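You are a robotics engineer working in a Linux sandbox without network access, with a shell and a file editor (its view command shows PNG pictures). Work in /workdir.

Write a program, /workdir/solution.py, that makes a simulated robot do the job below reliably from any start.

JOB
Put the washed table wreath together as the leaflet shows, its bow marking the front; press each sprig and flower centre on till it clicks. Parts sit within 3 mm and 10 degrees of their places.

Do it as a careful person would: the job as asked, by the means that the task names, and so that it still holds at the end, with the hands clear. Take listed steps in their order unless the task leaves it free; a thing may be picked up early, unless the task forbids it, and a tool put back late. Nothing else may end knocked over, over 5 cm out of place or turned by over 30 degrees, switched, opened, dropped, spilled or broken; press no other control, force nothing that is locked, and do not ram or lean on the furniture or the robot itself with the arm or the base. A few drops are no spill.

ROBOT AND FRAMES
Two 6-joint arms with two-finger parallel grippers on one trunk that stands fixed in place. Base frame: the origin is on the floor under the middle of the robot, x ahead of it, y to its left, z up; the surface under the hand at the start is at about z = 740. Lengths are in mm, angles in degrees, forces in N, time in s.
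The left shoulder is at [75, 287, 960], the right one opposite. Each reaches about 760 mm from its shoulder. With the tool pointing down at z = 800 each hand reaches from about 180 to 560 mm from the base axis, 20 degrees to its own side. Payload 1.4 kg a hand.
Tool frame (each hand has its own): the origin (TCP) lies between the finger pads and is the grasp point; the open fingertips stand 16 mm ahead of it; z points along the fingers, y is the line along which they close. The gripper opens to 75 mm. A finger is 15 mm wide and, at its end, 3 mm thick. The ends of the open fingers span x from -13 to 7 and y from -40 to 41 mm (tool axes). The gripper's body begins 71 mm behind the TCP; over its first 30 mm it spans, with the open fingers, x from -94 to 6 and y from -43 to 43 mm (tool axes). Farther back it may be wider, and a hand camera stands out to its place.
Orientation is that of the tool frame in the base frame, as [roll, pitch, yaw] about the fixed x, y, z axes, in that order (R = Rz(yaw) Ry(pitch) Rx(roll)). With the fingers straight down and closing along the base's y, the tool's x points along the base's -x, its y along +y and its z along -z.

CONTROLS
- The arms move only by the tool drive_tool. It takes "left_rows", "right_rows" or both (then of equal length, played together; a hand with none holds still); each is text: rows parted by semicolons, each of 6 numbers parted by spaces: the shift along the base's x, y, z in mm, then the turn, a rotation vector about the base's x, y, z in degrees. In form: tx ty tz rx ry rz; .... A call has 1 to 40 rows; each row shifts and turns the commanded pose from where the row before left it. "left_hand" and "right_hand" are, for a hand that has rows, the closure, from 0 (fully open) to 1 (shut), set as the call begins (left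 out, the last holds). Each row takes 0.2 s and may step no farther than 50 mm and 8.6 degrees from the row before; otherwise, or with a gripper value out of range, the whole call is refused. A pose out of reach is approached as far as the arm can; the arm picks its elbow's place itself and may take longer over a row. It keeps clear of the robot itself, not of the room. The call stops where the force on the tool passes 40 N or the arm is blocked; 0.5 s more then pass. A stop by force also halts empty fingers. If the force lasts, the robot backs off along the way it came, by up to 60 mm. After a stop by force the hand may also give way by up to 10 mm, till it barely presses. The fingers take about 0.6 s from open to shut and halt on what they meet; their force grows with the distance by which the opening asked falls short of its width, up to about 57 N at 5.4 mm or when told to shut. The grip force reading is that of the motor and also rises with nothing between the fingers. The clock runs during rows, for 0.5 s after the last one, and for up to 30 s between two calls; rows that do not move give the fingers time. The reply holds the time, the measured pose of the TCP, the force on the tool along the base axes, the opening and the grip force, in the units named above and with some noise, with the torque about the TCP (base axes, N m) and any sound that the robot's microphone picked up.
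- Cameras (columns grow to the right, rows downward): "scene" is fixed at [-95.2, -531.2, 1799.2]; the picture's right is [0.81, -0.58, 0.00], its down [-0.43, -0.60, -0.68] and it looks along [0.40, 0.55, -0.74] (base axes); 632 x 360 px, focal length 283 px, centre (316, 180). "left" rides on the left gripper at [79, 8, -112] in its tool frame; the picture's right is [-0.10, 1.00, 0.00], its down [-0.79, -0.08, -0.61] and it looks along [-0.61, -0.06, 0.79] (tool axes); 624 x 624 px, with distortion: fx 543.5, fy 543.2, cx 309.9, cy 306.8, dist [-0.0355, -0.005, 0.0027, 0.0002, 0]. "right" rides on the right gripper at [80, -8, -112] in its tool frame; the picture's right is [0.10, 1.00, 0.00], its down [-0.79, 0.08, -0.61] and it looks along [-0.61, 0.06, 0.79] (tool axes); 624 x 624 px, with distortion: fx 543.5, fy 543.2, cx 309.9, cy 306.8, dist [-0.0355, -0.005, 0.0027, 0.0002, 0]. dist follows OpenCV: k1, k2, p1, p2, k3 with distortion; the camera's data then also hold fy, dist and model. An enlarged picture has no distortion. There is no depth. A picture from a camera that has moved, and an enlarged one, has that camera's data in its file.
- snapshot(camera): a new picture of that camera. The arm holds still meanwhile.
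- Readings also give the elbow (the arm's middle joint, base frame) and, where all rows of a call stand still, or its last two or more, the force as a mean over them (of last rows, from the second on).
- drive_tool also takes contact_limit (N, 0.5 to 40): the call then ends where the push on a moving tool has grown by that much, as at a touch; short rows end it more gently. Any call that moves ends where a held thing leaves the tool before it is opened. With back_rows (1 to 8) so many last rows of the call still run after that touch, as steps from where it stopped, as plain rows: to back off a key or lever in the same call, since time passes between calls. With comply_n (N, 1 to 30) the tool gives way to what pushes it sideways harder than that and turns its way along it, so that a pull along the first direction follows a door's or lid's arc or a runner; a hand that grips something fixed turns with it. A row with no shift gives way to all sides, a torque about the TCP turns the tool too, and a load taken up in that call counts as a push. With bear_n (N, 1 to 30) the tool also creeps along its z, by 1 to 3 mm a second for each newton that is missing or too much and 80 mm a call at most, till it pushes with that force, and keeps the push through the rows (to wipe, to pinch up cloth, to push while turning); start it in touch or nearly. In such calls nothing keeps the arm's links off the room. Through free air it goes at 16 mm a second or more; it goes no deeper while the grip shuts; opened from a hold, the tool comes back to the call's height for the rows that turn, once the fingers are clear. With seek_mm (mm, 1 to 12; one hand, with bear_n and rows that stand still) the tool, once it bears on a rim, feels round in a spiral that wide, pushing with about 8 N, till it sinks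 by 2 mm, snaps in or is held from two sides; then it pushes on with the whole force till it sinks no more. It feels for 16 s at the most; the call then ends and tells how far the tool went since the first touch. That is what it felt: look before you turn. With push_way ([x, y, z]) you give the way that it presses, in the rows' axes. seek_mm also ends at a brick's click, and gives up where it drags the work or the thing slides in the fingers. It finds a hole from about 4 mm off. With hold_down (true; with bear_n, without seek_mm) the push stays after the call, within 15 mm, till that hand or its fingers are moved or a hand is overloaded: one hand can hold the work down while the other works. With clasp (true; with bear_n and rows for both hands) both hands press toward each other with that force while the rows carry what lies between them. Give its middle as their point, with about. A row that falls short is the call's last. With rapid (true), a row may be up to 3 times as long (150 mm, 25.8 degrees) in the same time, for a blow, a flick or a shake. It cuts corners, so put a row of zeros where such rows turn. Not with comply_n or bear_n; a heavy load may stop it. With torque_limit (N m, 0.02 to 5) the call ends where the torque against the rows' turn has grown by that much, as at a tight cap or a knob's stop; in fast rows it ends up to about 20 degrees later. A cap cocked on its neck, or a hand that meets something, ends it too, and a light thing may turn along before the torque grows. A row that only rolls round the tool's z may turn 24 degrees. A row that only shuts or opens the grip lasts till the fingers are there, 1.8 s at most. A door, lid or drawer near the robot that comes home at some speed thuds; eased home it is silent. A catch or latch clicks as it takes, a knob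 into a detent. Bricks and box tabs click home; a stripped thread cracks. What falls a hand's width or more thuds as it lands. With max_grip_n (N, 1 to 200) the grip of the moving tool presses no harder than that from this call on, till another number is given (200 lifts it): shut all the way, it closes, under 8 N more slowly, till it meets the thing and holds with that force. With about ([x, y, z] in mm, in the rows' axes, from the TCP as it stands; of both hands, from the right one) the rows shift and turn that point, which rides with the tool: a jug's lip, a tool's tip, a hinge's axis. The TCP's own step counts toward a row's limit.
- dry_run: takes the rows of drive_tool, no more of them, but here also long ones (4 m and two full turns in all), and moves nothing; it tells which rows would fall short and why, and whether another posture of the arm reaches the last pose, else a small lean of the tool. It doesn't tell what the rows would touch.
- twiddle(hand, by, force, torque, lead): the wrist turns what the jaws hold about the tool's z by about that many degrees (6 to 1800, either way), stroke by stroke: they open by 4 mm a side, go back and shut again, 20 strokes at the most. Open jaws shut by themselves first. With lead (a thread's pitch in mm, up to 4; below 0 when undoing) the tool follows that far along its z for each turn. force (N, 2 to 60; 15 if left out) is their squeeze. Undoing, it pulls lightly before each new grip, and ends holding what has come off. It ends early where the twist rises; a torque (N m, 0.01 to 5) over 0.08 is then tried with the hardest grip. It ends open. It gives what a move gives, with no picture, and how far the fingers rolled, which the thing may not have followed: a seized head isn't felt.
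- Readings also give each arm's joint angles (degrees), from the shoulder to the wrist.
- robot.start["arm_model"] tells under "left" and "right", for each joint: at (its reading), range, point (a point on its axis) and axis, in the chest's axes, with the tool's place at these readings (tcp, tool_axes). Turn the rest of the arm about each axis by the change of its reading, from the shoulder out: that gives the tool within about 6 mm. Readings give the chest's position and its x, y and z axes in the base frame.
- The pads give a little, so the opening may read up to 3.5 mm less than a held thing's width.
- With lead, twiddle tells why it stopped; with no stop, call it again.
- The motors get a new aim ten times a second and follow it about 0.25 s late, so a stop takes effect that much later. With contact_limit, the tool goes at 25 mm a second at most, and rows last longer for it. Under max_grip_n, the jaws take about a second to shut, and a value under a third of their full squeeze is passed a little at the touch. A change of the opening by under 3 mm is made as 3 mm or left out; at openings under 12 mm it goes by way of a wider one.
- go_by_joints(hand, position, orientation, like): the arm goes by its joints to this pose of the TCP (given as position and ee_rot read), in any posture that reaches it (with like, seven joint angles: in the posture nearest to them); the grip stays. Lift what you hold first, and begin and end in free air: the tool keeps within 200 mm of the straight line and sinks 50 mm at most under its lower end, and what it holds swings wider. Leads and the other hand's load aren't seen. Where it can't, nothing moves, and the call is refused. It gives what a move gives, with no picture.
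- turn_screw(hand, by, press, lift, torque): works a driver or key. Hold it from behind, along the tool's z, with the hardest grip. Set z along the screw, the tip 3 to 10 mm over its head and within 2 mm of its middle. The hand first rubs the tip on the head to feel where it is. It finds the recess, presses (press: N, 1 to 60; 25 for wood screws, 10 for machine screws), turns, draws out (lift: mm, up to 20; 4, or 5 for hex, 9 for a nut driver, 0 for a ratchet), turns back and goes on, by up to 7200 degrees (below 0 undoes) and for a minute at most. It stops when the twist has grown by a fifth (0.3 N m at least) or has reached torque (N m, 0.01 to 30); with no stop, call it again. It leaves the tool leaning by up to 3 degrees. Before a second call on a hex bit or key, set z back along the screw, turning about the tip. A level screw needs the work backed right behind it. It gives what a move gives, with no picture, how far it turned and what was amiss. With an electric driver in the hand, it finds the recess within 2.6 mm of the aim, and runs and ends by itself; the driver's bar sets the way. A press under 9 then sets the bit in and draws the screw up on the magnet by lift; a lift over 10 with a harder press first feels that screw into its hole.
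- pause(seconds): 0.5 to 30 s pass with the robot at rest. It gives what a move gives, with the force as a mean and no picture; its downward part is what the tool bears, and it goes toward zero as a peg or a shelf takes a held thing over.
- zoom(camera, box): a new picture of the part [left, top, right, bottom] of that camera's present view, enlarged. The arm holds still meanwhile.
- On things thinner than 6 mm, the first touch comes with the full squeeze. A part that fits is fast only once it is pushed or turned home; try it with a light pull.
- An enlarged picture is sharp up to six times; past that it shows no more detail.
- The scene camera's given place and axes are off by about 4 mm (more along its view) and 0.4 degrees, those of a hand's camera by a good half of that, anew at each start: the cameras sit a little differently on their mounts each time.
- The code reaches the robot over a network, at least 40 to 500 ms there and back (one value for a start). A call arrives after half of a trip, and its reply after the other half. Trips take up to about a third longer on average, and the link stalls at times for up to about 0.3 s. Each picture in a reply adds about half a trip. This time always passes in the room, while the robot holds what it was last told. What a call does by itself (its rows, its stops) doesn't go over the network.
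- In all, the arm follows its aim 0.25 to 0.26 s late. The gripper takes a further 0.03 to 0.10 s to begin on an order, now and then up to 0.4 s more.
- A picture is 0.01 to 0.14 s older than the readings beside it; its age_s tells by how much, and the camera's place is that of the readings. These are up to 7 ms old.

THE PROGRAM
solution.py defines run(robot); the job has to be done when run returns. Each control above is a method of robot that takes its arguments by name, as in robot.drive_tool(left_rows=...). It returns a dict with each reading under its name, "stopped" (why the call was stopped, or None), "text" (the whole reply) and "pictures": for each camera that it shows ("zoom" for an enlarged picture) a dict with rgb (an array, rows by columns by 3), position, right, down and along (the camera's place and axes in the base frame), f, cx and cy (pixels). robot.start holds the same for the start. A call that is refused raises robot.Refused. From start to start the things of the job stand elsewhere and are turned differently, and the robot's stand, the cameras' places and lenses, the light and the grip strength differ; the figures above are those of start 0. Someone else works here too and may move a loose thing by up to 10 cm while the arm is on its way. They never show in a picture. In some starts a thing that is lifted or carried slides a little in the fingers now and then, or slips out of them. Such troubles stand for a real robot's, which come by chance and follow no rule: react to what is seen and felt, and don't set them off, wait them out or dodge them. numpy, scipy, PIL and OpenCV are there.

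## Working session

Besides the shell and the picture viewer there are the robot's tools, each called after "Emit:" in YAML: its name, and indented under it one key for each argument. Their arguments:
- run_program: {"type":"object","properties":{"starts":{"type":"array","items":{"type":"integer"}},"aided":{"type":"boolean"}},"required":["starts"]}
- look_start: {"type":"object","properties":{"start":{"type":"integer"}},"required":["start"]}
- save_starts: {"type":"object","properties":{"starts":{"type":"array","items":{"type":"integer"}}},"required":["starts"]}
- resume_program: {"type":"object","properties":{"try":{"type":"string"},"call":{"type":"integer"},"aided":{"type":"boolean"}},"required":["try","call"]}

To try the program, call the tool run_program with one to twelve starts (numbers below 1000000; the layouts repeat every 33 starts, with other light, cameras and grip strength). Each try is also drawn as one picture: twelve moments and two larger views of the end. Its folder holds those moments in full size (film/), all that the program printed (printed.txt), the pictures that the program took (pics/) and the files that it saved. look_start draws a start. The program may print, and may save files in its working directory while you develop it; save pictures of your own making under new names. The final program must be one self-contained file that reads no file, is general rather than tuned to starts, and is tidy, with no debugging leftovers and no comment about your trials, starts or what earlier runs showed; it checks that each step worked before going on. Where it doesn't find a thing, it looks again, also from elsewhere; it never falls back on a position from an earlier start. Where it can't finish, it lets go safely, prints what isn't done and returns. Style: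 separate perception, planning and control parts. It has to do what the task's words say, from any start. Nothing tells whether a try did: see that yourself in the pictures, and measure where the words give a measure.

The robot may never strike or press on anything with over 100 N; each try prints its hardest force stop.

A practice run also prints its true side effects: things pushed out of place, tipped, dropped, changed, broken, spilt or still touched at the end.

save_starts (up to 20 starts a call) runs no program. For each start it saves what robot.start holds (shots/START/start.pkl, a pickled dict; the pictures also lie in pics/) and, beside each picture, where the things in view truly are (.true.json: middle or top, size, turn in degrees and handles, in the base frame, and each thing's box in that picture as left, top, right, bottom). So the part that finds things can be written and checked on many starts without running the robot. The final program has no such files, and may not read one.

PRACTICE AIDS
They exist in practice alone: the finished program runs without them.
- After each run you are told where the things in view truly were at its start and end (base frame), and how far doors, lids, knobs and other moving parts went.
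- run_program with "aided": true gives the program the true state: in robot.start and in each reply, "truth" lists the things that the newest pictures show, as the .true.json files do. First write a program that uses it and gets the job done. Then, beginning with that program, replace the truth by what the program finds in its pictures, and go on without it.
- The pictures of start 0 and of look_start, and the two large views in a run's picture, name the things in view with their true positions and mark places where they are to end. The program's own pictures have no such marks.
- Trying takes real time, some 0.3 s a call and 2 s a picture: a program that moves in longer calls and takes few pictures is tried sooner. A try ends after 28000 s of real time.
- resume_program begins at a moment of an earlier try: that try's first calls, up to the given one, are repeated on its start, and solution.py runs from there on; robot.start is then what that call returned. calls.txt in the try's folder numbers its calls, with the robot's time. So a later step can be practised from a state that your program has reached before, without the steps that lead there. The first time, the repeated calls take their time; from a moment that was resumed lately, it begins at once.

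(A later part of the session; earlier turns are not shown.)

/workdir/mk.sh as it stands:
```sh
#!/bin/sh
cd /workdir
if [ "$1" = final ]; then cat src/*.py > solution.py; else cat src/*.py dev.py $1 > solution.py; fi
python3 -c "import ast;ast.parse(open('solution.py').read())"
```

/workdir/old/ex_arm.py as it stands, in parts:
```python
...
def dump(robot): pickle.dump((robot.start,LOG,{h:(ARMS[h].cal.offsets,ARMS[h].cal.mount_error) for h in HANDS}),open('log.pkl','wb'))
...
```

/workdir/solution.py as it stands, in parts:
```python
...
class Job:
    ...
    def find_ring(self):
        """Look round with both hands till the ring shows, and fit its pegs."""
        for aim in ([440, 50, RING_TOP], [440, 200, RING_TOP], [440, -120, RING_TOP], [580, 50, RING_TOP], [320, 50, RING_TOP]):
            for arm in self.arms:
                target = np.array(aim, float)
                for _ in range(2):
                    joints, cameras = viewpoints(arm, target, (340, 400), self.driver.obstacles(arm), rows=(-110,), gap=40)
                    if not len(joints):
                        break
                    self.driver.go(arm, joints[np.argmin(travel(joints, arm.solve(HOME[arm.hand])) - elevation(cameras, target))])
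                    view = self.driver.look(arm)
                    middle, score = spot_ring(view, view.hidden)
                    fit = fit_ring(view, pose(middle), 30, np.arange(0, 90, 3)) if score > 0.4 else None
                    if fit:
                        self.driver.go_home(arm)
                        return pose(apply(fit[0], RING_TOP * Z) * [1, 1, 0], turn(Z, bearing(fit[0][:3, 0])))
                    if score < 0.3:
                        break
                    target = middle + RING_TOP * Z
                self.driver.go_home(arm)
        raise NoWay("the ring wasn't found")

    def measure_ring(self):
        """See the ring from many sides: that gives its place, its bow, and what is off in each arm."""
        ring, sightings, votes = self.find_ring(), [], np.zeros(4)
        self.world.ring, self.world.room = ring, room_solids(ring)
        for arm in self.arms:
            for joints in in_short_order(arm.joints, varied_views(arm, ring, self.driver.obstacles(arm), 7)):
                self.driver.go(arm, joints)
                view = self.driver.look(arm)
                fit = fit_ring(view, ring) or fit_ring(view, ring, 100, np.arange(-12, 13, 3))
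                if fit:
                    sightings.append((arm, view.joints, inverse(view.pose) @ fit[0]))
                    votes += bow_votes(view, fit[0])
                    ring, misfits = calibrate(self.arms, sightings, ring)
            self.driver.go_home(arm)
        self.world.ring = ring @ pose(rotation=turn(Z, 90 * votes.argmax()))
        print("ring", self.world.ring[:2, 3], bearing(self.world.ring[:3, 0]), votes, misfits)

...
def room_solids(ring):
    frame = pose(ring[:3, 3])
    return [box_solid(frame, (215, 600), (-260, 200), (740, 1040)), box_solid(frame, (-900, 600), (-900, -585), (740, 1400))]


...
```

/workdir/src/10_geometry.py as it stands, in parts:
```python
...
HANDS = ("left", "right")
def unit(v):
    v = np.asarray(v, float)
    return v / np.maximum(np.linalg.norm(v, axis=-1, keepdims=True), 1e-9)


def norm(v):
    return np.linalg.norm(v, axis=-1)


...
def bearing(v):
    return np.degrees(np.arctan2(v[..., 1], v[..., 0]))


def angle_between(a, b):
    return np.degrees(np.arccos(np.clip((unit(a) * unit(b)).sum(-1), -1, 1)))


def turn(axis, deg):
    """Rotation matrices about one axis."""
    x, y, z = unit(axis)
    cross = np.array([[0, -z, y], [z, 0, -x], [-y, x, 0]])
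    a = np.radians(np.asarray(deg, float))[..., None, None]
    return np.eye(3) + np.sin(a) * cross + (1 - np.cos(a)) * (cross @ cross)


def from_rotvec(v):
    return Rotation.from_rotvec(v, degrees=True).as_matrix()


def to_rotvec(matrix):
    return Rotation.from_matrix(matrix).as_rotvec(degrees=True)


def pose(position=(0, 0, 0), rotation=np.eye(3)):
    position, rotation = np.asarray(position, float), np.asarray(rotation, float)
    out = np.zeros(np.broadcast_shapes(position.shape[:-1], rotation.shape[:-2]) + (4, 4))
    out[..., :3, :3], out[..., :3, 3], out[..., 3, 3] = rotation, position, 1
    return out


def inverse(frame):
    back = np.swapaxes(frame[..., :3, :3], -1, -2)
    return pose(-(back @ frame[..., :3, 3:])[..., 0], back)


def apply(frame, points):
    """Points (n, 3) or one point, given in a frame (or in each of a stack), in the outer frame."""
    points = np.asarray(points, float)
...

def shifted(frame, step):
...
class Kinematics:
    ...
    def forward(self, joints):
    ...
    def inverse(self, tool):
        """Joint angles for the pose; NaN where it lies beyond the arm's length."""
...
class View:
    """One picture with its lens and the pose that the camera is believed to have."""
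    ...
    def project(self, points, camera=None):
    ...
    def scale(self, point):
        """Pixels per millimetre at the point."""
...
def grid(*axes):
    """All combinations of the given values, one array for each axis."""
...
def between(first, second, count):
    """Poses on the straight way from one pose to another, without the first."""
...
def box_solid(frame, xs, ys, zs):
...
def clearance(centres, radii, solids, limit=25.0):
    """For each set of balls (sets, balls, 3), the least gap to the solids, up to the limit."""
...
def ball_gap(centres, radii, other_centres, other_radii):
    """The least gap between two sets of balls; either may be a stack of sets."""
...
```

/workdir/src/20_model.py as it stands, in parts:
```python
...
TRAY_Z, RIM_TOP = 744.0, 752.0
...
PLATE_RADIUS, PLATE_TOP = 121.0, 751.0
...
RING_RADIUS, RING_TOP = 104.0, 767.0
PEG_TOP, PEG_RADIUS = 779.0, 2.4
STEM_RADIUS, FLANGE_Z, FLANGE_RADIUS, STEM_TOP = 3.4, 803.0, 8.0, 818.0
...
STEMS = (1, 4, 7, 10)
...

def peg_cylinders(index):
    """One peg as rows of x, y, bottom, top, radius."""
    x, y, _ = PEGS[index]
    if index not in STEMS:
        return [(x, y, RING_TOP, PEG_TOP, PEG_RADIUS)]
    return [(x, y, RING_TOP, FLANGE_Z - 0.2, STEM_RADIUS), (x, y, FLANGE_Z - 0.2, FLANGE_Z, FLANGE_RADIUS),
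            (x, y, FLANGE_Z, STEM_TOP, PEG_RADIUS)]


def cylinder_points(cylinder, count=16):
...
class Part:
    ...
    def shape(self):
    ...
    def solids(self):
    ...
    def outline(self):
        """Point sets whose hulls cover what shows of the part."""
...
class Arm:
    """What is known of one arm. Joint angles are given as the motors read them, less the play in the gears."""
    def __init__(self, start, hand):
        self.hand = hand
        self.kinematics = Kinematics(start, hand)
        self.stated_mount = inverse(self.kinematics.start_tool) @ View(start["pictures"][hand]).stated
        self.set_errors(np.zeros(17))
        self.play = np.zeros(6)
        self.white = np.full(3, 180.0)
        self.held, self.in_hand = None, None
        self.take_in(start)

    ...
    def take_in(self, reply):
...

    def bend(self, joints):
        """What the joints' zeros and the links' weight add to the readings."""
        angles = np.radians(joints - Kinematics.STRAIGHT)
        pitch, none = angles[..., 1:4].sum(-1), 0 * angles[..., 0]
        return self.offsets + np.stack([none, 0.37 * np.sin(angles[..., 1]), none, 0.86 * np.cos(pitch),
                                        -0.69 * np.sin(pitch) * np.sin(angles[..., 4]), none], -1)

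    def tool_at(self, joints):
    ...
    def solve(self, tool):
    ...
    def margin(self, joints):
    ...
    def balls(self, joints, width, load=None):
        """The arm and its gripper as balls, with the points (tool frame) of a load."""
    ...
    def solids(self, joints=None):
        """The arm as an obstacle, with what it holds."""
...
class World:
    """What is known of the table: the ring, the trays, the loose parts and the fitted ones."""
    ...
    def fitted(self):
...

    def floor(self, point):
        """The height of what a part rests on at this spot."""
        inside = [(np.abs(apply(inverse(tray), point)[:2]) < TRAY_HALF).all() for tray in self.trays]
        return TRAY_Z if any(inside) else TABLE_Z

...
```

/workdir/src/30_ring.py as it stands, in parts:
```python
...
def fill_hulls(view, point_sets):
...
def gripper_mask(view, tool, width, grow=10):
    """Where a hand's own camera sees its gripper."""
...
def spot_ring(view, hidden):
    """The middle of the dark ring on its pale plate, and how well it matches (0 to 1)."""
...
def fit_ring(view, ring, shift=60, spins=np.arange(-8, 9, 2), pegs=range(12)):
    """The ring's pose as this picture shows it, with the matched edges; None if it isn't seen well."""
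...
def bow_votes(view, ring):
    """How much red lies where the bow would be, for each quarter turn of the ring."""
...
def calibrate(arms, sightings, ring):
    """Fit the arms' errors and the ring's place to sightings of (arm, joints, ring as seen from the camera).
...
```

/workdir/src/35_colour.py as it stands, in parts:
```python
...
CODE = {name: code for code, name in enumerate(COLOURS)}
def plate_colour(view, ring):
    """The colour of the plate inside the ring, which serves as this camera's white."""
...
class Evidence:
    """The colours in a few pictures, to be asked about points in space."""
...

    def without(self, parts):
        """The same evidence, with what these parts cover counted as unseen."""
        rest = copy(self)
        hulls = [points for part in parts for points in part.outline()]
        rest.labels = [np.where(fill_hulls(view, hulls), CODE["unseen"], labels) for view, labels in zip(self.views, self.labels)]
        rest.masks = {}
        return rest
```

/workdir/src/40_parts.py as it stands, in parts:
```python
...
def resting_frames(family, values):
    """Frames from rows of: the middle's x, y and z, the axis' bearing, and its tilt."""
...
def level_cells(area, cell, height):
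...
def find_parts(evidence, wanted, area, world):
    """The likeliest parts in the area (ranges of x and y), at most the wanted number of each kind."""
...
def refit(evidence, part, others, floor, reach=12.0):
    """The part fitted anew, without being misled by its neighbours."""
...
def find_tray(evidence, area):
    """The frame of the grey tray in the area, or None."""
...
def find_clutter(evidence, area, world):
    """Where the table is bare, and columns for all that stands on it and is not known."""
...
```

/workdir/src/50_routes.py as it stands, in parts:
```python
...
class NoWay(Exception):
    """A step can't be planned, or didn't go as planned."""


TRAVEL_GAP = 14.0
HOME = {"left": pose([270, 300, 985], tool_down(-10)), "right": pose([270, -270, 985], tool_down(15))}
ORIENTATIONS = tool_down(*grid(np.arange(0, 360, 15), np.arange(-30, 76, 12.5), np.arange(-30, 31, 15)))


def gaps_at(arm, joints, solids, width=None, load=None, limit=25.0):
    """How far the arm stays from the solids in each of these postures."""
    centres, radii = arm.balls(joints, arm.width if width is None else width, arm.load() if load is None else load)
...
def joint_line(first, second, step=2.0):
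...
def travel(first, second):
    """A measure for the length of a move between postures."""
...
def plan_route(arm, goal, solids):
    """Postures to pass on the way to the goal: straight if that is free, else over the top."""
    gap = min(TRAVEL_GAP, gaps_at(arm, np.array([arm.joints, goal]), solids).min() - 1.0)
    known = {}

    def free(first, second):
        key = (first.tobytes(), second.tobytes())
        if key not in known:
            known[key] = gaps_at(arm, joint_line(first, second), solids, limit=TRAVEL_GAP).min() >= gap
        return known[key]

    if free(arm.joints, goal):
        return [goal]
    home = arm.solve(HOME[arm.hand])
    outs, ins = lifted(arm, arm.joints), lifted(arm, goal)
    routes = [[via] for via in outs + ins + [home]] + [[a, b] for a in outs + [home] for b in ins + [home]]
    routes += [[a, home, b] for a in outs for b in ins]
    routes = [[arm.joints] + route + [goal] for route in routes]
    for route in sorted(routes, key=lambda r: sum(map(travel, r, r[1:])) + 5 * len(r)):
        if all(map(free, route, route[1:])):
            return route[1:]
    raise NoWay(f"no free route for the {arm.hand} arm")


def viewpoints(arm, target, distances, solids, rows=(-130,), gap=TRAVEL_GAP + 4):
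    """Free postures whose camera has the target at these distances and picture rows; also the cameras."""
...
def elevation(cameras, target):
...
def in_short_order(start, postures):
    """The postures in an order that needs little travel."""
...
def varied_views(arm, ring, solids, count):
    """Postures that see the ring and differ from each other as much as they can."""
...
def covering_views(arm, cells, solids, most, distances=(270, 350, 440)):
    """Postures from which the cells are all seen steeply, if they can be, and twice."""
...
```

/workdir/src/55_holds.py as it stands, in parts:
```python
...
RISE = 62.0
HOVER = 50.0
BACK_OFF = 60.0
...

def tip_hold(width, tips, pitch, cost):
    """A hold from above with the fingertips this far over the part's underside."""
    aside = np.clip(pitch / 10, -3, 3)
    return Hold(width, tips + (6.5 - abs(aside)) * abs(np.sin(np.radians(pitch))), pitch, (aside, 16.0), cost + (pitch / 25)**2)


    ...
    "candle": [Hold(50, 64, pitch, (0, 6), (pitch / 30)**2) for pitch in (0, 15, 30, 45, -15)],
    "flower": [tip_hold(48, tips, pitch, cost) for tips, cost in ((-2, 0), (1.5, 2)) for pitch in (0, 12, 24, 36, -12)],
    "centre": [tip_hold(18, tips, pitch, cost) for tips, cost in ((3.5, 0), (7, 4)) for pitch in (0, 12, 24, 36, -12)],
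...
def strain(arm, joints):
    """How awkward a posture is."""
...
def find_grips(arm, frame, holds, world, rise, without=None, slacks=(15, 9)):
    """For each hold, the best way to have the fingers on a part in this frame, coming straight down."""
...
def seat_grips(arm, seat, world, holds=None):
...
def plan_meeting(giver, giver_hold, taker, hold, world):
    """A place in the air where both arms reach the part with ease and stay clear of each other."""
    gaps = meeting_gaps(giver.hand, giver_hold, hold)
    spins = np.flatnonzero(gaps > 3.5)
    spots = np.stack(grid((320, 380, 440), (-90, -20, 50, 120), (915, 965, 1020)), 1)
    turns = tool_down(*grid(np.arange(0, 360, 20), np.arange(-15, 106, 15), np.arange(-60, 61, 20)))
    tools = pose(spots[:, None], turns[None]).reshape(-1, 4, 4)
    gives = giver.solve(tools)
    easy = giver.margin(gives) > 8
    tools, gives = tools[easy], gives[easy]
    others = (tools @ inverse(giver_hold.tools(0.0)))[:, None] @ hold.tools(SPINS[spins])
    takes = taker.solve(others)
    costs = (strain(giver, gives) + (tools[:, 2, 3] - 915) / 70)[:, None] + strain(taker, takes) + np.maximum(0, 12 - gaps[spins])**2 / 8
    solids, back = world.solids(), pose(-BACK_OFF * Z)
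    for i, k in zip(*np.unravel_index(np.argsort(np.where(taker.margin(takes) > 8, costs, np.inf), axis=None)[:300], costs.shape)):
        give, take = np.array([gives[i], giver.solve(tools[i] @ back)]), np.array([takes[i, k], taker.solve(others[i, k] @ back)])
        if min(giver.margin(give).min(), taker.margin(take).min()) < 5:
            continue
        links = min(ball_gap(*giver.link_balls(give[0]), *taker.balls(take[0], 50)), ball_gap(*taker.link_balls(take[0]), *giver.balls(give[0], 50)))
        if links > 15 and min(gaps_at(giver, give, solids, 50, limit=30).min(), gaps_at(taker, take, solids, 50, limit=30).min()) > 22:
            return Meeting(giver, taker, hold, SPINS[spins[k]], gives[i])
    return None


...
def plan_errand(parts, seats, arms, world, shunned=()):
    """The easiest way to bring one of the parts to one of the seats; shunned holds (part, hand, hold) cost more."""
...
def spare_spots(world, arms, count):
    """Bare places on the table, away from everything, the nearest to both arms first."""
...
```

```bash
cd /workdir; cat > src/70_control.py <<'EOF'


# ======================================================================================
# CONTROL: all calls to the robot
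# ======================================================================================

class Servo:
    """The command that one arm has been given. Each joint trails it by its friction, so it is led by that much."""

    DRAG = np.array([0.4, 0.7, 0.45, 0.25, 0.35, 0.35])
    PLAY = np.array([0.15, 0, 0, 0, 0, 0])

    def __init__(self, arm):
        self.arm = arm
        self.restart()

    def restart(self):
        self.goal, self.lead, self.trim = self.arm.joints.copy(), np.zeros(6), np.zeros(6)
        self.aim = self.arm.kinematics.forward(self.goal + self.arm.play)

    def resume(self, aims):
        """After a touch, the command lies on the rows' line, as far along as the tool got."""
        way = np.concatenate([between(first, second, 12) for first, second in zip(aims, aims[1:])])
        self.goal = self.arm.joints.copy()
        self.aim = way[norm(way[:, :3, 3] - self.arm.kinematics.forward(self.goal)[:3, 3]).argmin()]

    def row(self, joints):
        self.lead = np.clip(self.lead + 3 * (joints - self.goal), -self.DRAG, self.DRAG)
        self.arm.play = np.clip(self.arm.play + joints - self.goal, -self.PLAY, self.PLAY)
        self.goal = joints
        wanted = self.arm.kinematics.forward(joints + self.lead + self.trim)
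        step = np.round(np.r_[wanted[:3, 3] - self.aim[:3, 3], to_rotvec(wanted[:3, :3] @ self.aim[:3, :3].T)], 1)
        self.aim = pose(self.aim[:3, 3] + step[:3], from_rotvec(step[3:]) @ self.aim[:3, :3])
        return " ".join(f"{value:.1f}" for value in step), self.aim

    def learn(self, gain):
        """Take up a share of what the arm has come to rest off its goal."""
        self.trim = self.trim + gain * (self.goal - self.arm.joints)


class Driver:
    def __init__(self, robot, arms, world):
        self.robot, self.arms, self.world = robot, arms, world
        self.servos = {arm: Servo(arm) for arm in arms}
        self.lens = {arm: View(robot.start["pictures"][arm.hand]) for arm in arms}
        self.heard = ""

    def other(self, arm):
        return self.arms[1 - self.arms.index(arm)]

    def obstacles(self, arm, without=None):
        return self.world.solids(without) + self.other(arm).solids()

    def drive(self, arm, rows, opening=None, **options):
        if opening is not None:
            options[arm.hand + "_hand"] = float(np.clip(1 - opening / 75, 0, 1))
        reply = self.robot.drive_tool(**{arm.hand + "_rows": ";".join(rows)}, **options)
        self.heard += str(reply.get("heard", ""))
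        for each in self.arms:
            each.take_in(reply)
        return reply

    def follow(self, arm, path, opening=None, **options):
        """Drive through the postures, one for each row. Tells whether the arm got through."""
        servo, through = self.servos[arm], True
        for first in range(0, len(path), 40):
            before = servo.aim
            rows, aims = zip(*[servo.row(joints) for joints in path[first:first + 40]])
            reply = self.drive(arm, rows, opening, **options)
            if reply["stopped"] or "out of reach" in reply["text"]:
                servo.resume((before,) + aims) if "on the row's line" in reply["text"] else servo.restart()
                through = False
                break
        for each in self.arms:
            if each.held and each.width < each.hold.width - 8:
                raise Dropped(each.release())
        return through

    def glide(self, arm, stations, pace=1.0):
        """Postures for a smooth run through the stations, starting and ending slowly."""
        fine = [self.servos[arm].goal[None]]
        for station in stations:
            fine.append(joint_line(fine[-1][-1], station, 1.0))
        fine = np.vstack(fine)
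        tools = arm.tool_at(fine)
        shift = norm(np.diff(tools[:, :3, 3], axis=0))
        swing = norm(to_rotvec(tools[1:, :3, :3] @ np.swapaxes(tools[:-1, :3, :3], 1, 2)))
        effort = np.r_[0, np.cumsum(np.max([shift / 34, swing / 6.2, np.abs(np.diff(fine, axis=0)).max(1) / 6.5], 0) / pace)]
        steps = np.ones(int(np.ceil(effort[-1])) + 3)
        steps[:2], steps[-2:] = steps[:2] * (0.35, 0.7), steps[-2:] * (0.6, 0.25)
        marks = np.cumsum(steps) / steps.sum() * effort[-1]
        return np.stack([np.interp(marks, effort, column) for column in fine.T], -1)

    def route(self, arm, goal):
        """A free route to the posture; the other arm makes way if it has to."""
        if gaps_at(arm, goal[None], self.other(arm).solids())[0] > TRAVEL_GAP - 1:
            route = plan_route(arm, goal, self.obstacles(arm))
            if route:
                return route
        other = self.other(arm)
        self.run_along(other, plan_route(other, other.solve(HOME[other.hand]), self.obstacles(other)))
        return plan_route(arm, goal, self.obstacles(arm))

    def run_along(self, arm, route, opening=None):
        if not route:
            raise NoWay(f"no free route for the {arm.hand} arm")
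        through = self.follow(arm, np.vstack([self.glide(arm, route, 0.75 if arm.held else 1.0), route[-1]]), opening)
        arrived = np.abs(arm.joints - route[-1]).max() < 2.5
        if through:
            self.servos[arm].learn(0.25 if arrived else 1.0)
        return through and arrived

    def go(self, arm, goal, opening=None):
        """Move through free air to a posture."""
        if not any(self.run_along(arm, self.route(arm, goal), opening) for _ in range(3)):
            raise NoWay(f"the {arm.hand} arm didn't get where it was sent")

    def go_home(self, arm):
        home = arm.solve(HOME[arm.hand])
        if travel(arm.joints, home) > 4:
            self.go(arm, home)

    def line(self, arm, tool, step=8.0, **options):
        """Move the tool straight to a pose. Tells whether it got through."""
        start = arm.tool_at(self.servos[arm].goal)
        swing = norm(to_rotvec(tool[:3, :3] @ start[:3, :3].T))
        path = arm.solve(between(start, tool, int(np.ceil(max(norm(tool[:3, 3] - start[:3, 3]) / step, swing / 3, 1)))))
        reachable = np.cumprod(arm.margin(path) > 0).sum()
        return bool(reachable) and self.follow(arm, path[:reachable], **options) and reachable == len(path)

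    def shift(self, arm, step, pace=8.0, **options):
        return self.line(arm, shifted(arm.tool_at(self.servos[arm].goal), step), pace, **options)

    def land(self, arm, ramp):
        """Back up to the start of a ramp of postures and come down it, so that no joint sticks."""
        servo = self.servos[arm]
        through = self.follow(arm, np.vstack([(servo.goal + ramp[0]) / 2, ramp[0], ramp]))
        if through:
            servo.learn(0.6)
        return through

    def grip(self, arm, opening):
        self.drive(arm, ["0 0 0 0 0 0"], opening)

    def look(self, arm, target=None, span=0.0):
        """A picture from the hand's camera; with a target, enlarged to show that many millimetres around it."""
        if target is None:
            reply = self.robot.snapshot(camera=arm.hand)
        else:
            lens = self.lens[arm]
            lens.pose = arm.tool @ arm.mount
            half = np.clip(span * lens.scale(target) / 2, 52, lens.size.min() / 2)
            middle = np.clip(lens.project(target), half, lens.size - half)
            reply = self.robot.zoom(camera=arm.hand, box=[int(value) for value in np.r_[middle - half, middle + half]])
        view = View(next(iter(reply["pictures"].values())))
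        view.arm, view.joints = arm, arm.kinematics.inverse(view.stated @ inverse(arm.stated_mount)) - arm.play
        view.pose = arm.tool_at(view.joints) @ arm.mount
        view.hidden = gripper_mask(view, arm.tool_at(view.joints), arm.width)
        return view
EOF
python3 - <<'EOF'
import re
p='/workdir/src/50_routes.py'; s=open(p).read()
s=s.replace('''    """A step can't be planned, or didn't go as planned."""
''','''    """A step can't be planned, or didn't go as planned."""


class Dropped(NoWay):
    """A part has left the fingers."""

    def __init__(self, part):
        super().__init__(f"a {part.kind} part slipped out of the fingers")
        self.part = part
''')
s=s.replace('''    """Postures to pass on the way to the goal: straight if that is free, else over the top."""''','''    """Postures to pass on the way to the goal: straight if that is free, else over the top; None if all is blocked."""''')
s=s.replace('''    raise NoWay(f"no free route for the {arm.hand} arm")
''','''    return None
''')
s+='''

def side_views(helper, holder, target, solids, blinds, count):
    """Postures from which the helper sees the lower end of what the holder holds, from differing sides."""
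    mouth, radius = holder.held.frame[:3, 3], holder.held.shape[0][2]
    joints, cameras = viewpoints(helper, (mouth + target) / 2, (190, 260, 340), solids, rows=(-150,))
    rise = elevation(cameras, mouth)
    joints, eyes = joints[(rise > 2) & (rise < 48)], cameras[(rise > 2) & (rise < 48), :3, 3]
    if not len(joints):
        return []

    def sight_gap(point, start):
        lines = point + unit(eyes - point)[:, None] * np.arange(start, 150, 5.0)[:, None]
        return np.minimum(clearance(lines, 0.0, blinds, 6.0), ball_gap(lines, np.zeros(lines.shape[1]), *holder.balls(holder.joints, holder.width)))
    costs = (strain(helper, joints) + norm(eyes - mouth) / 120 + ((rise[(rise > 2) & (rise < 48)] - 20) / 18)**2 + travel(helper.joints, joints) / 80
             + np.clip(4 - sight_gap(mouth, radius + 3), 0, 6) * 2 + np.clip(3 - sight_gap(target, 8), 0, 3))
    sides, chosen = [bearing(holder.tool[:3, 0] if abs(holder.tool[2, 0]) < 0.9 else holder.tool[:3, 2])], []
    for _ in range(count):
        alike = np.cos(np.radians(bearing(eyes - mouth) - sides[-1]))**2
        best = (costs + 6 * alike).argmin()
        if chosen and (alike[best] > 0.7 or costs[best] > 14):
            break
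        chosen.append(joints[best])
        sides.append(bearing(eyes[best] - mouth))
    return chosen


def run_up(arm, tool, pivot, rise):
    """Gives postures for heights over a pose. On the way down the tool turns a little about the pivot,
    so that every joint keeps moving."""
    def postures(heights, turns):
        return arm.solve(pose(pivot + heights[:, None] * Z, from_rotvec(turns * heights[:, None] / rise)) @ pose(-pivot) @ tool)
    turns = np.stack(grid(*[np.linspace(-0.32, 0.32, 7) * rise] * 3), 1)
    starts = postures(np.full(len(turns), rise), turns)
    moves = np.abs(starts - arm.solve(tool))
    worth = np.minimum(moves / (rise / 8), 1).min(1) - 0.2 * moves.max(1) / rise - 0.1 * norm(turns) / rise
    best = turns[np.where(arm.margin(starts) > 0.5, worth, -9).argmax()]
    return lambda *heights: postures(np.linspace(*heights), best)
'''
open(p,'w').write(s)

p='/workdir/src/20_model.py'; s=open(p).read()
s=s.replace("        self.held, self.in_hand = None, None\n","        self.held, self.hold, self.in_hand = None, None, None\n")
s=s.replace('''    def bend(self, joints):''','''    def grasp(self, part, hold):
        """The fingers have shut on the part: they centre it between them, and leave it be in their plane."""
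        meant = inverse(hold.tools(0.0))
        aside = apply(inverse(self.tool), part.middle) - apply(meant, part.length / 2 * Z)
        self.held, self.hold = part, hold
        self.place_in_hand(shifted(meant, aside * [1, 0, 1]))

    def place_in_hand(self, in_hand):
        self.in_hand, self.held.frame = in_hand, self.tool @ in_hand

    def release(self):
        part, self.held = self.held, None
        return part

    def bend(self, joints):''')
open(p,'w').write(s)

p='/workdir/src/55_holds.py'; s=open(p).read()
s=s.replace("for pitch in (0, 12, 24, 36, -12)]","for pitch in (0, 10, 20, 30, 38, 45, -12)]")
s=s.replace('''def tip_hold(''','''class ActualHold:
    """The hold that an arm really has on its part."""

    def __init__(self, arm):
        self.width, self.tool, self.cost = arm.hold.width, inverse(arm.in_hand), 0.0

    def tools(self, spins):
        return pose(rotation=turn(Z, spins)) @ self.tool


def tip_hold(''')
s+='''

def plan_setting_down(arm, world, arms):
    """A spare spot for what the arm holds, as the part's frame there and the arm's grip."""
    family, options = arm.held.family, []
    for spot in spare_spots(world, arms, 10):
        for tilt, height in RESTS[family][-1:] if family == "flower" else RESTS[family]:
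            for yaw in range(0, 360, 30) if tilt else [0]:
                frame = resting_frames(family, np.r_[spot + height * Z, yaw, tilt])
                options += [(grip.cost + 6 * (family == "sprig" and not tilt), frame, grip)
                            for grip in find_grips(arm, frame, [ActualHold(arm)], world, RISE, slacks=(12,))]
        if options and min(option[0] for option in options) < 5:
            break
    if not options:
        raise NoWay(f"no spare spot found for a {arm.held.kind} part")
    return min(options, key=lambda option: option[0])[1:]


class Search:
    """Where the seat may be, around the place aimed at, given the spots at which the part didn't go on."""

    def __init__(self, spread, capture):
        self.spots = np.stack(grid(*[np.arange(-7, 7.1, 0.5)] * 2, [0]), 1)
        self.chance = (1 + (norm(self.spots) / spread)**2 / 4)**-3
        self.capture = capture

    def caught(self, spots):
        return 0.92 / (1 + np.exp(np.minimum((norm(self.spots - spots[..., None, :]) - self.capture) / 0.25, 50)))

    def best(self):
        return self.spots[(self.caught(self.spots) @ self.chance).argmax()]

    def missed(self, spot):
        self.chance = self.chance * (1 - self.caught(spot * [1, 1, 0]))
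'''
open(p,'w').write(s)
EOF
cat > src/80_job.py <<'EOF'


# ======================================================================================
# THE JOB
# ======================================================================================

class Job:
    def __init__(self, robot):
        self.arms = [Arm(robot.start, hand) for hand in HANDS]
        self.world = World()
        self.driver = Driver(robot, self.arms, self.world)
        self.shunned = []

    # ---- getting to know the table

    def find_ring(self):
        """Look round with both hands till the ring shows, and fit its pegs."""
        for aim in ([440, 50, RING_TOP], [440, 200, RING_TOP], [440, -120, RING_TOP], [580, 50, RING_TOP], [320, 50, RING_TOP]):
            for arm in self.arms:
                target = np.array(aim, float)
                for _ in range(2):
                    joints, cameras = viewpoints(arm, target, (340, 400), self.driver.obstacles(arm), rows=(-110,), gap=40)
                    if not len(joints):
                        break
                    self.driver.go(arm, joints[np.argmin(travel(joints, arm.solve(HOME[arm.hand])) - elevation(cameras, target))])
                    view = self.driver.look(arm)
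                    middle, score = spot_ring(view, view.hidden)
                    fit = fit_ring(view, pose(middle), 30, np.arange(0, 90, 3)) if score > 0.4 else None
                    if fit:
                        self.driver.go_home(arm)
                        return pose(apply(fit[0], RING_TOP * Z) * [1, 1, 0], turn(Z, bearing(fit[0][:3, 0])))
                    if score < 0.3:
                        break
                    target = middle + RING_TOP * Z
                self.driver.go_home(arm)
        raise NoWay("the ring wasn't found")

    def pictures_from(self, arm, postures):
        """A picture from each of the postures that the arm can get to."""
        for joints in postures:
            if plan_route(arm, joints, self.world.solids()):
                self.driver.go(arm, joints)
                yield self.driver.look(arm)

    def measure_ring(self):
        """See the ring from many sides: that gives its place, its bow, and what is off in each arm."""
        ring, sightings, votes = self.find_ring(), [], np.zeros(4)
        self.world.ring, self.world.room = ring, room_solids(ring, False)
        for arm in self.arms:
            whites = []
            for view in self.pictures_from(arm, in_short_order(arm.joints, varied_views(arm, ring, self.driver.obstacles(arm), 7))):
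                fit = fit_ring(view, ring) or fit_ring(view, ring, 100, np.arange(-12, 13, 3))
                if fit:
                    sightings.append((arm, view.joints, inverse(view.pose) @ fit[0]))
                    votes += bow_votes(view, fit[0])
                    whites.append(plate_colour(view, fit[0]))
                    ring, misfits = calibrate(self.arms, sightings, ring)
            arm.white = np.median(whites, 0)
            self.driver.go_home(arm)
        self.world.ring = ring @ pose(rotation=turn(Z, 90 * votes.argmax()))
        self.ring_views = []

    def look_over(self, arm, area, most):
        cells = level_cells(area, 25.0, 755.0).reshape(-1, 3)
        self.driver.go_home(self.driver.other(arm))
        return list(self.pictures_from(arm, covering_views(arm, cells, self.driver.obstacles(arm), most)))

    def survey(self):
        """Look over the table on both sides of the ring: the trays, the parts, and what else stands there."""
        world, (x, y) = self.world, self.world.ring[:2, 3]
        sides = ((y + 130, y + 580), (y - 580, y - 130))
        views = [self.look_over(arm, ((x - 190, x + 290), (low + 15, high - 30)), 8) for arm, (low, high) in zip(self.arms, sides)]
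        trays = [find_tray(Evidence(own), ((x - 200, x + 400), side)) for own, side in zip(views, sides)]
        world.trays = [tray for tray in trays if tray is not None]
        evidence, area = Evidence(views[0] + views[1]), ((x - 200, x + 400), (y - 580, y + 580))
        world.loose = find_parts(evidence.without_ring(world), world.wanted(), area, world)
        world.tray_pegs = [apply(tray, [a, b, 756.0]) for tray in trays[:1] if tray is not None for a in (-108, -36, 36, 108) for b in (-43, 43)]
        world.tray_pegs += [np.r_[part.middle[:2], 760] for part in world.loose if part.family == "flower" and part.middle[2] > RIM_TOP]
        world.bare, clutter = find_clutter(evidence, area, world)
        world.room, world.surveyed = room_solids(world.ring, True) + clutter, True

    # ---- handling one part

    def close_look(self, errand):
        """Look at the part from above and from just over it; tells whether it still lies as was planned for."""
        arm, part, driver = errand.pick.arm, errand.part, self.driver
        over = arm.solve(shifted(part.frame @ errand.pick.hold.tools(errand.pick.spin), RISE * Z))
        joints, cameras = viewpoints(arm, part.middle, (200, 260), self.world.solids(), rows=(-120,))
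        views = []
        if len(joints):
            driver.go(arm, joints[np.argmin(travel(joints, over) / 2 - elevation(cameras, part.middle))], 75)
            views.append(driver.look(arm))
        driver.go(arm, over, 75)
        views.append(driver.look(arm))
        seen, worth = refit(Evidence(views), part, self.world.loose, self.world.floor(part.middle), 6.0)
        if worth < 0.5:
            raise Moved(part)
        same = norm(seen.middle - part.middle) < 8 and angle_between(seen.axis, part.axis) < 20
        part.frame = seen.frame
        return same

    def pick_up(self, errand):
        arm, part, driver = errand.pick.arm, errand.part, self.driver
        grips = find_grips(arm, part.frame, [errand.pick.hold], self.world, RISE, part)
        if not grips:
            return False
        grip = grips[0]
        tool = part.frame @ grip.hold.tools(grip.spin)
        if np.abs(arm.solve(shifted(tool, RISE * Z)) - arm.joints).max() > 12:
            driver.go(arm, arm.solve(shifted(tool, RISE * Z)))
        driver.line(arm, shifted(tool, (RISE - 8) * Z), opening=grip.opening)
        if driver.line(arm, shifted(tool, 8 * Z), 6.0, contact_limit=15) and driver.land(arm, run_up(arm, tool, tool[:3, 3], 8.0)(8, 0, 6)):
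            driver.grip(arm, 0)
            if abs(arm.width + 1.7 - grip.hold.width) < 4.5:
                self.world.loose.remove(part)
                arm.grasp(part, grip.hold)
            else:
                driver.grip(arm, grip.opening)
        driver.shift(arm, RISE * Z)
        if not arm.held:
            self.shunned.append((part, arm.hand, grip.hold))
        return bool(arm.held)

    def hand_over(self, meeting):
        giver, taker, hold, driver = meeting.giver, meeting.taker, meeting.hold, self.driver
        back, part = pose(-BACK_OFF * Z), giver.held
        driver.go(giver, meeting.joints)
        driver.go(taker, taker.solve(part.frame @ hold.tools(meeting.spin) @ back), 75)
        self.check_in_hand(giver, [driver.look(arm) for arm in self.arms])
        tool = part.frame @ hold.tools(meeting.spin)
        driver.line(taker, tool @ back, opening=hold.width + 18)
        if driver.line(taker, tool, 6.0, contact_limit=15):
            driver.grip(taker, 0)
            if abs(taker.width + 1.7 - hold.width) < 4.5:
                taker.grasp(giver.release(), hold)
        leaver = taker if giver.held else giver
        driver.grip(leaver, (giver.hold if taker.held else hold).width + 16)
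        driver.line(leaver, leaver.tool @ back)
        if giver.held:
            raise NoWay("a part couldn't be passed to the other hand")

    def check_in_hand(self, arm, views):
        pass

    def set_down(self, arm, frame, grip):
        driver, tool = self.driver, frame @ grip.hold.tools(grip.spin)
        driver.go(arm, arm.solve(shifted(tool, RISE * Z)))
        driver.line(arm, shifted(tool, -1.5 * Z), 5.0, contact_limit=12)
        self.let_go(arm, grip.opening, RISE).frame = frame

    def let_go(self, arm, opening, rise):
        part = arm.release()
        self.world.loose.append(part)
        self.driver.grip(arm, opening)
        self.driver.shift(arm, rise * Z)
        return part

    def put_grip(self, arm, seat):
        grips = seat_grips(arm, seat, self.world, [ActualHold(arm)])
        if not grips:
            raise NoWay(f"the {arm.held.kind} part can't be fitted as it is held")
        return grips[0]

    def take_aim(self, arm, seat):
        """Hold the part over its seat and measure both; gives the grip and the tool's pose with the part home."""
        driver, helper, world = self.driver, self.driver.other(arm), self.world
        grip = self.put_grip(arm, seat)
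        tool = seat.frame(world.ring) @ grip.hold.tools(grip.spin)
        driver.go(arm, arm.solve(shifted(tool, (seat.depth + HOVER) * Z)))
        views = [driver.look(arm)]
        target, blinds = apply(seat.frame(world.ring), seat.depth * Z), [solid for part in world.fitted for solid in part.solids()]
        for joints in side_views(helper, arm, target, driver.obstacles(helper) + arm.solids(arm.solve(tool)), blinds, 2):
            if plan_route(helper, joints, driver.obstacles(helper)):
                driver.go(helper, joints, 75)
                views.append(driver.look(helper, (target + arm.held.frame[:3, 3]) / 2, 200))
        self.align(arm, seat, views)
        return grip, seat.frame(world.ring) @ ActualHold(arm).tools(grip.spin)

    def align(self, arm, seat, views):
        pass

    def engage(self, arm, seat, tool):
        """Lower the part onto its seat, trying spots round the aim till it slides on."""
        driver, search, inset = self.driver, Search(2.0, 1.6), 5.0
        entered = shifted(tool, (seat.depth - inset) * Z)
        mouth = apply(entered, arm.in_hand[:3, 3])
        driver.line(arm, shifted(entered, 14 * Z))
        for _ in range(14):
            offset = search.best()
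            ramp = run_up(arm, shifted(entered, offset), mouth + offset, 14.0)
            for _ in range(3):
                driver.land(arm, ramp(14, inset + 2, 6))
                landed = arm.held.frame[:3, 3] - mouth
                if norm((landed - offset)[:2]) < 0.9:
                    break
            driver.follow(arm, ramp(inset + 2, 0, 5)[1:])
            if arm.held.frame[2, 3] - mouth[2] < inset / 2:
                return True
            search.missed(landed)
        driver.shift(arm, (inset + HOVER) * Z)
        return False

    def press(self, arm, seat):
        """Push the part down its seat, harder and harder till it clicks if it is one that does."""
        driver, bottom = self.driver, seat.frame(self.world.ring)[2, 3]
        driver.heard, pushed = "", 0.0
        driver.shift(arm, -(seat.depth - 5) * Z, 2.5)
        for beyond in (3, 8, 15, 24):
            if "snap" in driver.heard:
                break
            driver.shift(arm, (pushed - beyond) * Z, 2.5)
            pushed = beyond
            if not seat.clicks and arm.held.frame[2, 3] < bottom + 2:
                break
        home = "snap" in driver.heard if seat.clicks else arm.held.frame[2, 3] < bottom + 3
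        driver.shift(arm, pushed * Z, 4.0)
        return home

    def fit_on(self, arm, seat):
        for _ in range(3):
            grip, tool = self.take_aim(arm, seat)
            if self.engage(arm, seat, tool):
                if self.press(arm, seat):
                    self.world.loose.remove(self.let_go(arm, grip.opening, seat.depth + HOVER))
                    seat.filled = True
                    return
                self.driver.shift(arm, (seat.depth + HOVER) * Z)
        raise NoWay(f"a {seat.kind} part didn't go on")

    def run_errand(self, seats):
        parts = [part for part in self.world.loose if any(seat.kind == part.kind for seat in seats)]
        errand = plan_errand(parts, seats, self.arms, self.world, self.shunned)
        if not self.close_look(errand) or not self.pick_up(errand):
            return
        for meeting in errand.meetings:
            self.hand_over(meeting)
        arm = errand.put.arm
        if errand.seat:
            self.fit_on(arm, errand.seat)
        else:
            grips = find_grips(arm, errand.spot, [ActualHold(arm)], self.world, RISE, slacks=(12,))
            self.set_down(arm, *((errand.spot, grips[0]) if grips else plan_setting_down(arm, self.world, self.arms)))

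    def work(self):
        for arm in self.arms:
            self.driver.go_home(arm)
        self.measure_ring()
        self.survey()
        for step in self.world.steps:
            for _ in range(10):
                seats = [seat for seat in step if not seat.filled]
                if seats:
                    self.run_errand(seats)
        for arm in self.arms:
            self.driver.go_home(arm)


def run(robot):
    Job(robot).work()
EOF
python3 - <<'EOF'
p='/workdir/src/20_model.py'; s=open(p).read()
s=s.replace('''def peg_cylinders(index):''','''def room_solids(ring, surveyed):
    """Keep-outs: the wall at the counter's right end with what hangs there, and the leaflet till it has been seen."""
    frame = pose(ring[:3, 3])
    found = [box_solid(frame, (-900, 600), (-900, -610), (740, 1400)), box_solid(frame, (-900, -130), (-900, -545), (820, 1200))]
    return found if surveyed else found + [box_solid(frame, (215, 600), (-260, 200), (740, 1040))]


def peg_cylinders(index):''')
s=s.replace('''    def floor(self, point):''','''    def wanted(self):
        """How many parts of each kind are still to be fitted."""
        return Counter(seat.kind for step in self.steps for seat in step if not seat.filled)

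    def floor(self, point):''')
open(p,'w').write(s)
p='/workdir/src/00_head.py'; s=open(p).read()
s=s.replace("from copy","from collections import Counter\nfrom copy"); open(p,'w').write(s)
p='/workdir/src/35_colour.py'; s=open(p).read()
i=s.index("    def without(self, parts)")
s=s[:i]+'''    def masked(self, hulls):
        """The same evidence, with what the hulls of these point sets cover counted as unseen."""
        rest = copy(self)
        rest.labels = [np.where(fill_hulls(view, hulls), CODE["unseen"], labels) for view, labels in zip(self.views, self.labels)]
        rest.masks = {}
        return rest

    def without(self, parts):
        return self.masked([points for part in parts for points in part.outline()])

    def without_ring(self, world):
        hulls = [cylinder_points((0, 0, PLATE_TOP, PEG_TOP, RING_RADIUS + 12), 24)] + [cylinder_points(peg_cylinders(i)[1][:2] + (RING_TOP, STEM_TOP, 10)) for i in STEMS]
        return self.masked([apply(world.ring, points) for points in hulls] + [points for part in world.fitted for points in part.outline()])
'''
open(p,'w').write(s)
p='/workdir/src/50_routes.py'; s=open(p).read()
s=s.replace('''TRAVEL_GAP = 14.0''','''class Moved(NoWay):
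    """A part isn't where it was last seen."""

    def __init__(self, part):
        super().__init__(f"a {part.kind} part is no longer where it was seen")
        self.part = part


TRAVEL_GAP = 14.0''')
open(p,'w').write(s)
EOF
cat > dev.py <<'EOF'


# ---- development hooks (not part of the final program)
import pickle, time, traceback
np.set_printoptions(precision=1, suppress=True, linewidth=200)
DEV = dict(views=[], calls=[], notes=[])
def note(*a):
    line = ' '.join(str(x) for x in a); DEV['notes'].append(line); open('notes.txt', 'a').write(line + '\n')
class Spy:
    def __init__(s, robot): s.robot = robot; s.start = robot.start; s.Refused = robot.Refused; s.n = 0; s.truth = robot.start.get('truth'); DEV['spy'] = s
    def __getattr__(s, name):
        def call(**kw):
            r = getattr(s.robot, name)(**kw); s.n += 1; s.last = r
            if r.get('truth'): s.truth = r['truth']
            ex = {k: v for k, v in r.items() if k not in ('stopped', 'text', 'time_s', 'truth', 'pictures', 'stops so far', 'head pan, tilt') and not k.startswith(('left_', 'right_', 'chest')) and 'joints allow' not in k}
            if name == 'drive_tool' and (ex or r['stopped']): note('      ! call', s.n, [f.name for f in traceback.extract_stack()[-7:-2] if f.name not in ('w', 'follow', 'drive')], str(ex or r['stopped'])[:330])
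            DEV['calls'].append((s.n, name, {k: v for k, v in r.items() if k not in ('pictures', 'truth', 'text')}))
            return r
        return call
_look = Driver.look
def look(self, arm, *a, **k):
    v = _look(self, arm, *a, **k)
    pic = dict(next(iter(self.robot.last['pictures'].values()))); pic['rgb'] = cv2.imencode('.png', np.ascontiguousarray(pic['rgb']))[1]
    who = [f.name for f in traceback.extract_stack()[:-1] if f.name not in ('w', 'pictures_from', '<listcomp>', 'look_over')][-1]
    DEV['views'].append(dict(n=self.robot.n, who=who, hand=arm.hand, pic=pic, pose=v.pose, joints=v.joints, truth=self.robot.last.get('truth'), seat=DEV.get('seat'),
        arms={x.hand: dict(tool=x.tool, joints=x.joints, width=x.width, held=x.held and x.held.kind, in_hand=x.in_hand, hold=x.hold and (x.hold.width, x.hold.height, x.hold.pitch, x.hold.point, x.hold.cost, x.hold.lean)) for x in self.arms}, ring=self.world.ring,
        loose=[(p.kind, p.frame) for p in self.world.loose], filled=[[s.filled for s in st] for st in self.world.steps]))
    return v
Driver.look = look
def hs(h): return f"h{h.height:.0f}p{h.pitch}" + (f"L{h.lean}" if h.lean else "")
def wrap(cls, name, before=None, after=None):
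    f = getattr(cls, name) if cls else globals()[name]
    def w(*a, **k):
        b = before(*a, **k) if before else None
        try: r = f(*a, **k)
        except NoWay as e:
            if not getattr(e, 'told', 0): note('   XX', DEV['spy'].n, name, type(e).__name__, e); e.told = 1
            raise
        if after: after(r, b, *a, **k)
        return r
    setattr(cls, name, w) if cls else globals().__setitem__(name, w)
def true_near(p):
    T = [t for t in (DEV['spy'].truth or []) if 'size' in t]
    if not T: return ''
    t = min(T, key=lambda t: norm(t['centre'] - p.middle)); return f"est-true {p.middle - t['centre'] - DEV.get('off', 0)} tilt {t['tilt']}"
def after_ring(r, b, job):
    T = [t for t in (DEV['spy'].truth or []) if t['name'] == 'wreath ring']
    if T: DEV['off'] = np.r_[job.world.ring[:2, 3] - T[0]['centre'][:2], 0]
    note('ring', job.world.ring[:2, 3], round(bearing(job.world.ring[:3, 0]), 1), 'off', DEV.get('off'))
wrap(Job, 'measure_ring', after=after_ring)
wrap(Job, 'survey', after=lambda r, b, job, *a: note('survey', DEV['spy'].n, dict(Counter(p.kind for p in job.world.loose)), 'trays', len(job.world.trays), 'room', len(job.world.room)))
wrap(None, 'plan_errand', after=lambda e, b, *a, **k: note('ERRAND', DEV['spy'].n, e.part.kind, e.part.middle, 'up' if e.part.upright else 'ly', e.pick.arm.hand[0], hs(e.pick.hold), f"c{e.pick.cost:.0f} o{e.pick.opening}", [hs(m.hold) for m in e.meetings], e.put.arm.hand[0], f"c{e.put.cost:.0f}", 'STAGE' if e.seat is None else ''))
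wrap(Job, 'close_look', before=lambda job, e: e.part.middle, after=lambda r, b, job, e: note('   look', r, e.part.middle - b, true_near(e.part)))
wrap(Job, 'pick_up', after=lambda r, b, job, e: note('   pick', DEV['spy'].n, r, 'w', e.pick.arm.width, r and (e.pick.arm.in_hand[:3, 3] - inverse(e.pick.hold.tools(0.))[:3, 3])))
wrap(Job, 'hand_over', after=lambda r, b, job, m: note('   handed', DEV['spy'].n, 'w', m.taker.width, m.taker.in_hand[:3, 3] - inverse(m.hold.tools(0.))[:3, 3]))
wrap(Job, 'check_in_hand', before=lambda job, arm, v: (arm.in_hand, true_near(arm.held)), after=lambda r, b, job, arm, v: note('   inhand', b[1], '->', true_near(arm.held), arm.in_hand[:3, 3] - b[0][:3, 3], round(angle_between(arm.in_hand[:3, 2], b[0][:3, 2]), 1)))
def before_aim(job, arm, seat): DEV['seat'] = [(i, st.index(seat)) for i, st in enumerate(job.world.steps) if seat in st][0]
wrap(Job, 'take_aim', before=before_aim)
wrap(Job, 'align', before=lambda job, arm, seat, v: (arm.in_hand, true_near(arm.held), seat.frame(job.world.ring)[:3, 3]), after=lambda r, b, job, arm, seat, v: note('   align', DEV['spy'].n, len(v), r, b[1], '->', true_near(arm.held), 'dhand', arm.in_hand[:3, 3] - b[0][:3, 3], round(angle_between(arm.in_hand[:3, 2], b[0][:3, 2]), 1), 'dseat', seat.frame(job.world.ring)[:2, 3] - b[2][:2]))
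def track(job, arm, seat, *a): DEV['track'] = (arm, seat.frame(job.world.ring)[:3, 3], [])
_follow = Driver.follow
def follow(self, arm, *a, **k):
    r = _follow(self, arm, *a, **k); t = DEV.get('track')
    if t and t[0] is arm and arm.held: t[2].append(f"{arm.held.frame[:3, 3] - t[1]}f{arm.force[2]:.0f}".replace('  ', ' '))
    return r
Driver.follow = follow
wrap(Job, 'engage', before=track, after=lambda r, b, job, arm, seat, *a: note('   engage', DEV['spy'].n, r, *DEV.pop('track')[2][1:]))
wrap(Job, 'press', before=track, after=lambda r, b, job, arm, seat, *a: note('   press', DEV['spy'].n, r, *DEV.pop('track')[2]))
wrap(Job, 'run_errand')
_init = Job.__init__
def init(self, robot): _init(self, robot); DEV['job'] = self
Job.__init__ = init
_run = run
def run(robot):
    t = time.process_time()
    try: _run(Spy(robot))
    except Exception: note(traceback.format_exc()); print('EXC', traceback.format_exc()[-300:])
    finally:
        job = DEV.pop('job'); st = dict(robot.start); spy = DEV.pop('spy'); DEV.pop('track', 0)
        DEV.update(start=st, cal={a.hand: a.errors for a in job.arms}, white={a.hand: a.white for a in job.arms}, ring=job.world.ring)
        pickle.dump(DEV, open('log.pkl', 'wb')); print('cpu', round(time.process_time() - t), 'views', len(DEV['views']), 'calls', spy.n, [sum(s.filled for s in st) for st in job.world.steps])
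EOF
cat > /tmp/extra.py <<'EOF'

_steps = leaflet_steps
def work(self):
    for arm in self.arms: self.driver.go_home(arm)
    self.measure_ring(); self.survey()
    for k, n in ((0, 1), (3, 2), (4, 2), (1, 2), (2, 1)):
        step = self.world.steps[k]
        for _ in range(n):
            seats = [s for i, s in enumerate(step) if not s.filled and (k != 4 or self.world.steps[3][i].filled)]
            if seats: self.run_errand(seats)
Job.work = work
EOF
sh mk.sh /tmp/extra.py
```

```text
(no output)
```

Emit:
run_program:
  starts: [33]
  aided: true

```text
start 33: the program ran to its end; ended at 277 s after 129 calls; force stops 0; side effects: wr candle is still touched; picture: runs/014_start33/film.png
truly, at the start (base frame, mm): wreath ring middle [416.0, 20.0, 779.0], turned -139.0 degrees; plastic flower middle [555.0, -240.0, 758.0], turned -85.0 degrees; plastic flower middle [563.0, -330.0, 758.0], turned -85.0 degrees; plastic flower middle [485.0, -337.0, 758.0], turned -85.0 degrees; plastic flower middle [478.0, -247.0, 758.0], turned -85.0 degrees; battery candle middle [362.0, -246.0, 797.0], turned -85.0 degrees; berry sprig middle [653.0, 287.0, 755.0], turned -1.0 degrees; flower centre middle [570.0, -478.0, 748.0], turned -171.0 degrees; leaf sprig middle [553.0, 293.0, 774.0], turned -16.0 degrees; berry sprig middle [435.0, 260.0, 759.0], turned 80.0 degrees; flower centre middle [453.0, -484.0, 748.0], turned -89.0 degrees; leaf sprig middle [484.0, 349.0, 759.0], turned -44.0 degrees; berry sprig middle [421.0, 310.0, 759.0], turned -13.0 degrees; flower centre middle [349.0, -340.0, 752.0], turned -85.0 degrees; leaf sprig middle [262.0, 481.0, 755.0], turned 147.0 degrees; berry sprig middle [340.0, 360.0, 760.0], turned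 94.0 degrees
truly, at the end (base frame, mm): wreath ring middle [416.0, 20.0, 779.0], turned -139.0 degrees; plastic flower middle [485.0, -337.0, 758.0], turned -85.0 degrees; plastic flower middle [478.0, -247.0, 758.0], turned -85.0 degrees; battery candle middle [417.0, 21.0, 856.0], turned -59.0 degrees; berry sprig middle [653.0, 287.0, 755.0], turned -1.0 degrees; leaf sprig middle [553.0, 293.0, 774.0], turned -16.0 degrees; berry sprig middle [435.0, 260.0, 759.0], turned 80.0 degrees; flower centre middle [453.0, -484.0, 748.0], turned -89.0 degrees; leaf sprig middle [484.0, 349.0, 759.0], turned -44.0 degrees; berry sprig middle [421.0, 310.0, 759.0], turned -13.0 degrees; leaf sprig middle [262.0, 481.0, 755.0], turned 147.0 degrees; berry sprig middle [340.0, 360.0, 760.0], turned 94.0 degrees; leaf sprig middle [409.0, 377.0, 774.0], turned -43.0 degrees; white drying tray middle [445.0, 335.0, 748.0], turned -90.0 degrees; white drying tray middle [451.0, -294.0, 750.0], turned -85.0 degrees; wreath leaflet middle [762.0, -12.0, 873.0], turned -92.0 degrees
EXC  try: r = f(*a, **k)
             ~^^^^^^^^^
  File "solution.py", line 1903, in run_errand
    self.fit_on(arm, errand.seat)
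    ~~~~~~~~~~~^^^^^^^^^^^^^^^^^^
  File "solution.py", line 1892, in fit_on
    raise NoWay(f"a {seat.kind} part didn't go on")
<run_path>.NoWay: a candle part didn't go on

cpu 17 views 42 calls 129 [0, 0, 0, 0, 0]
```

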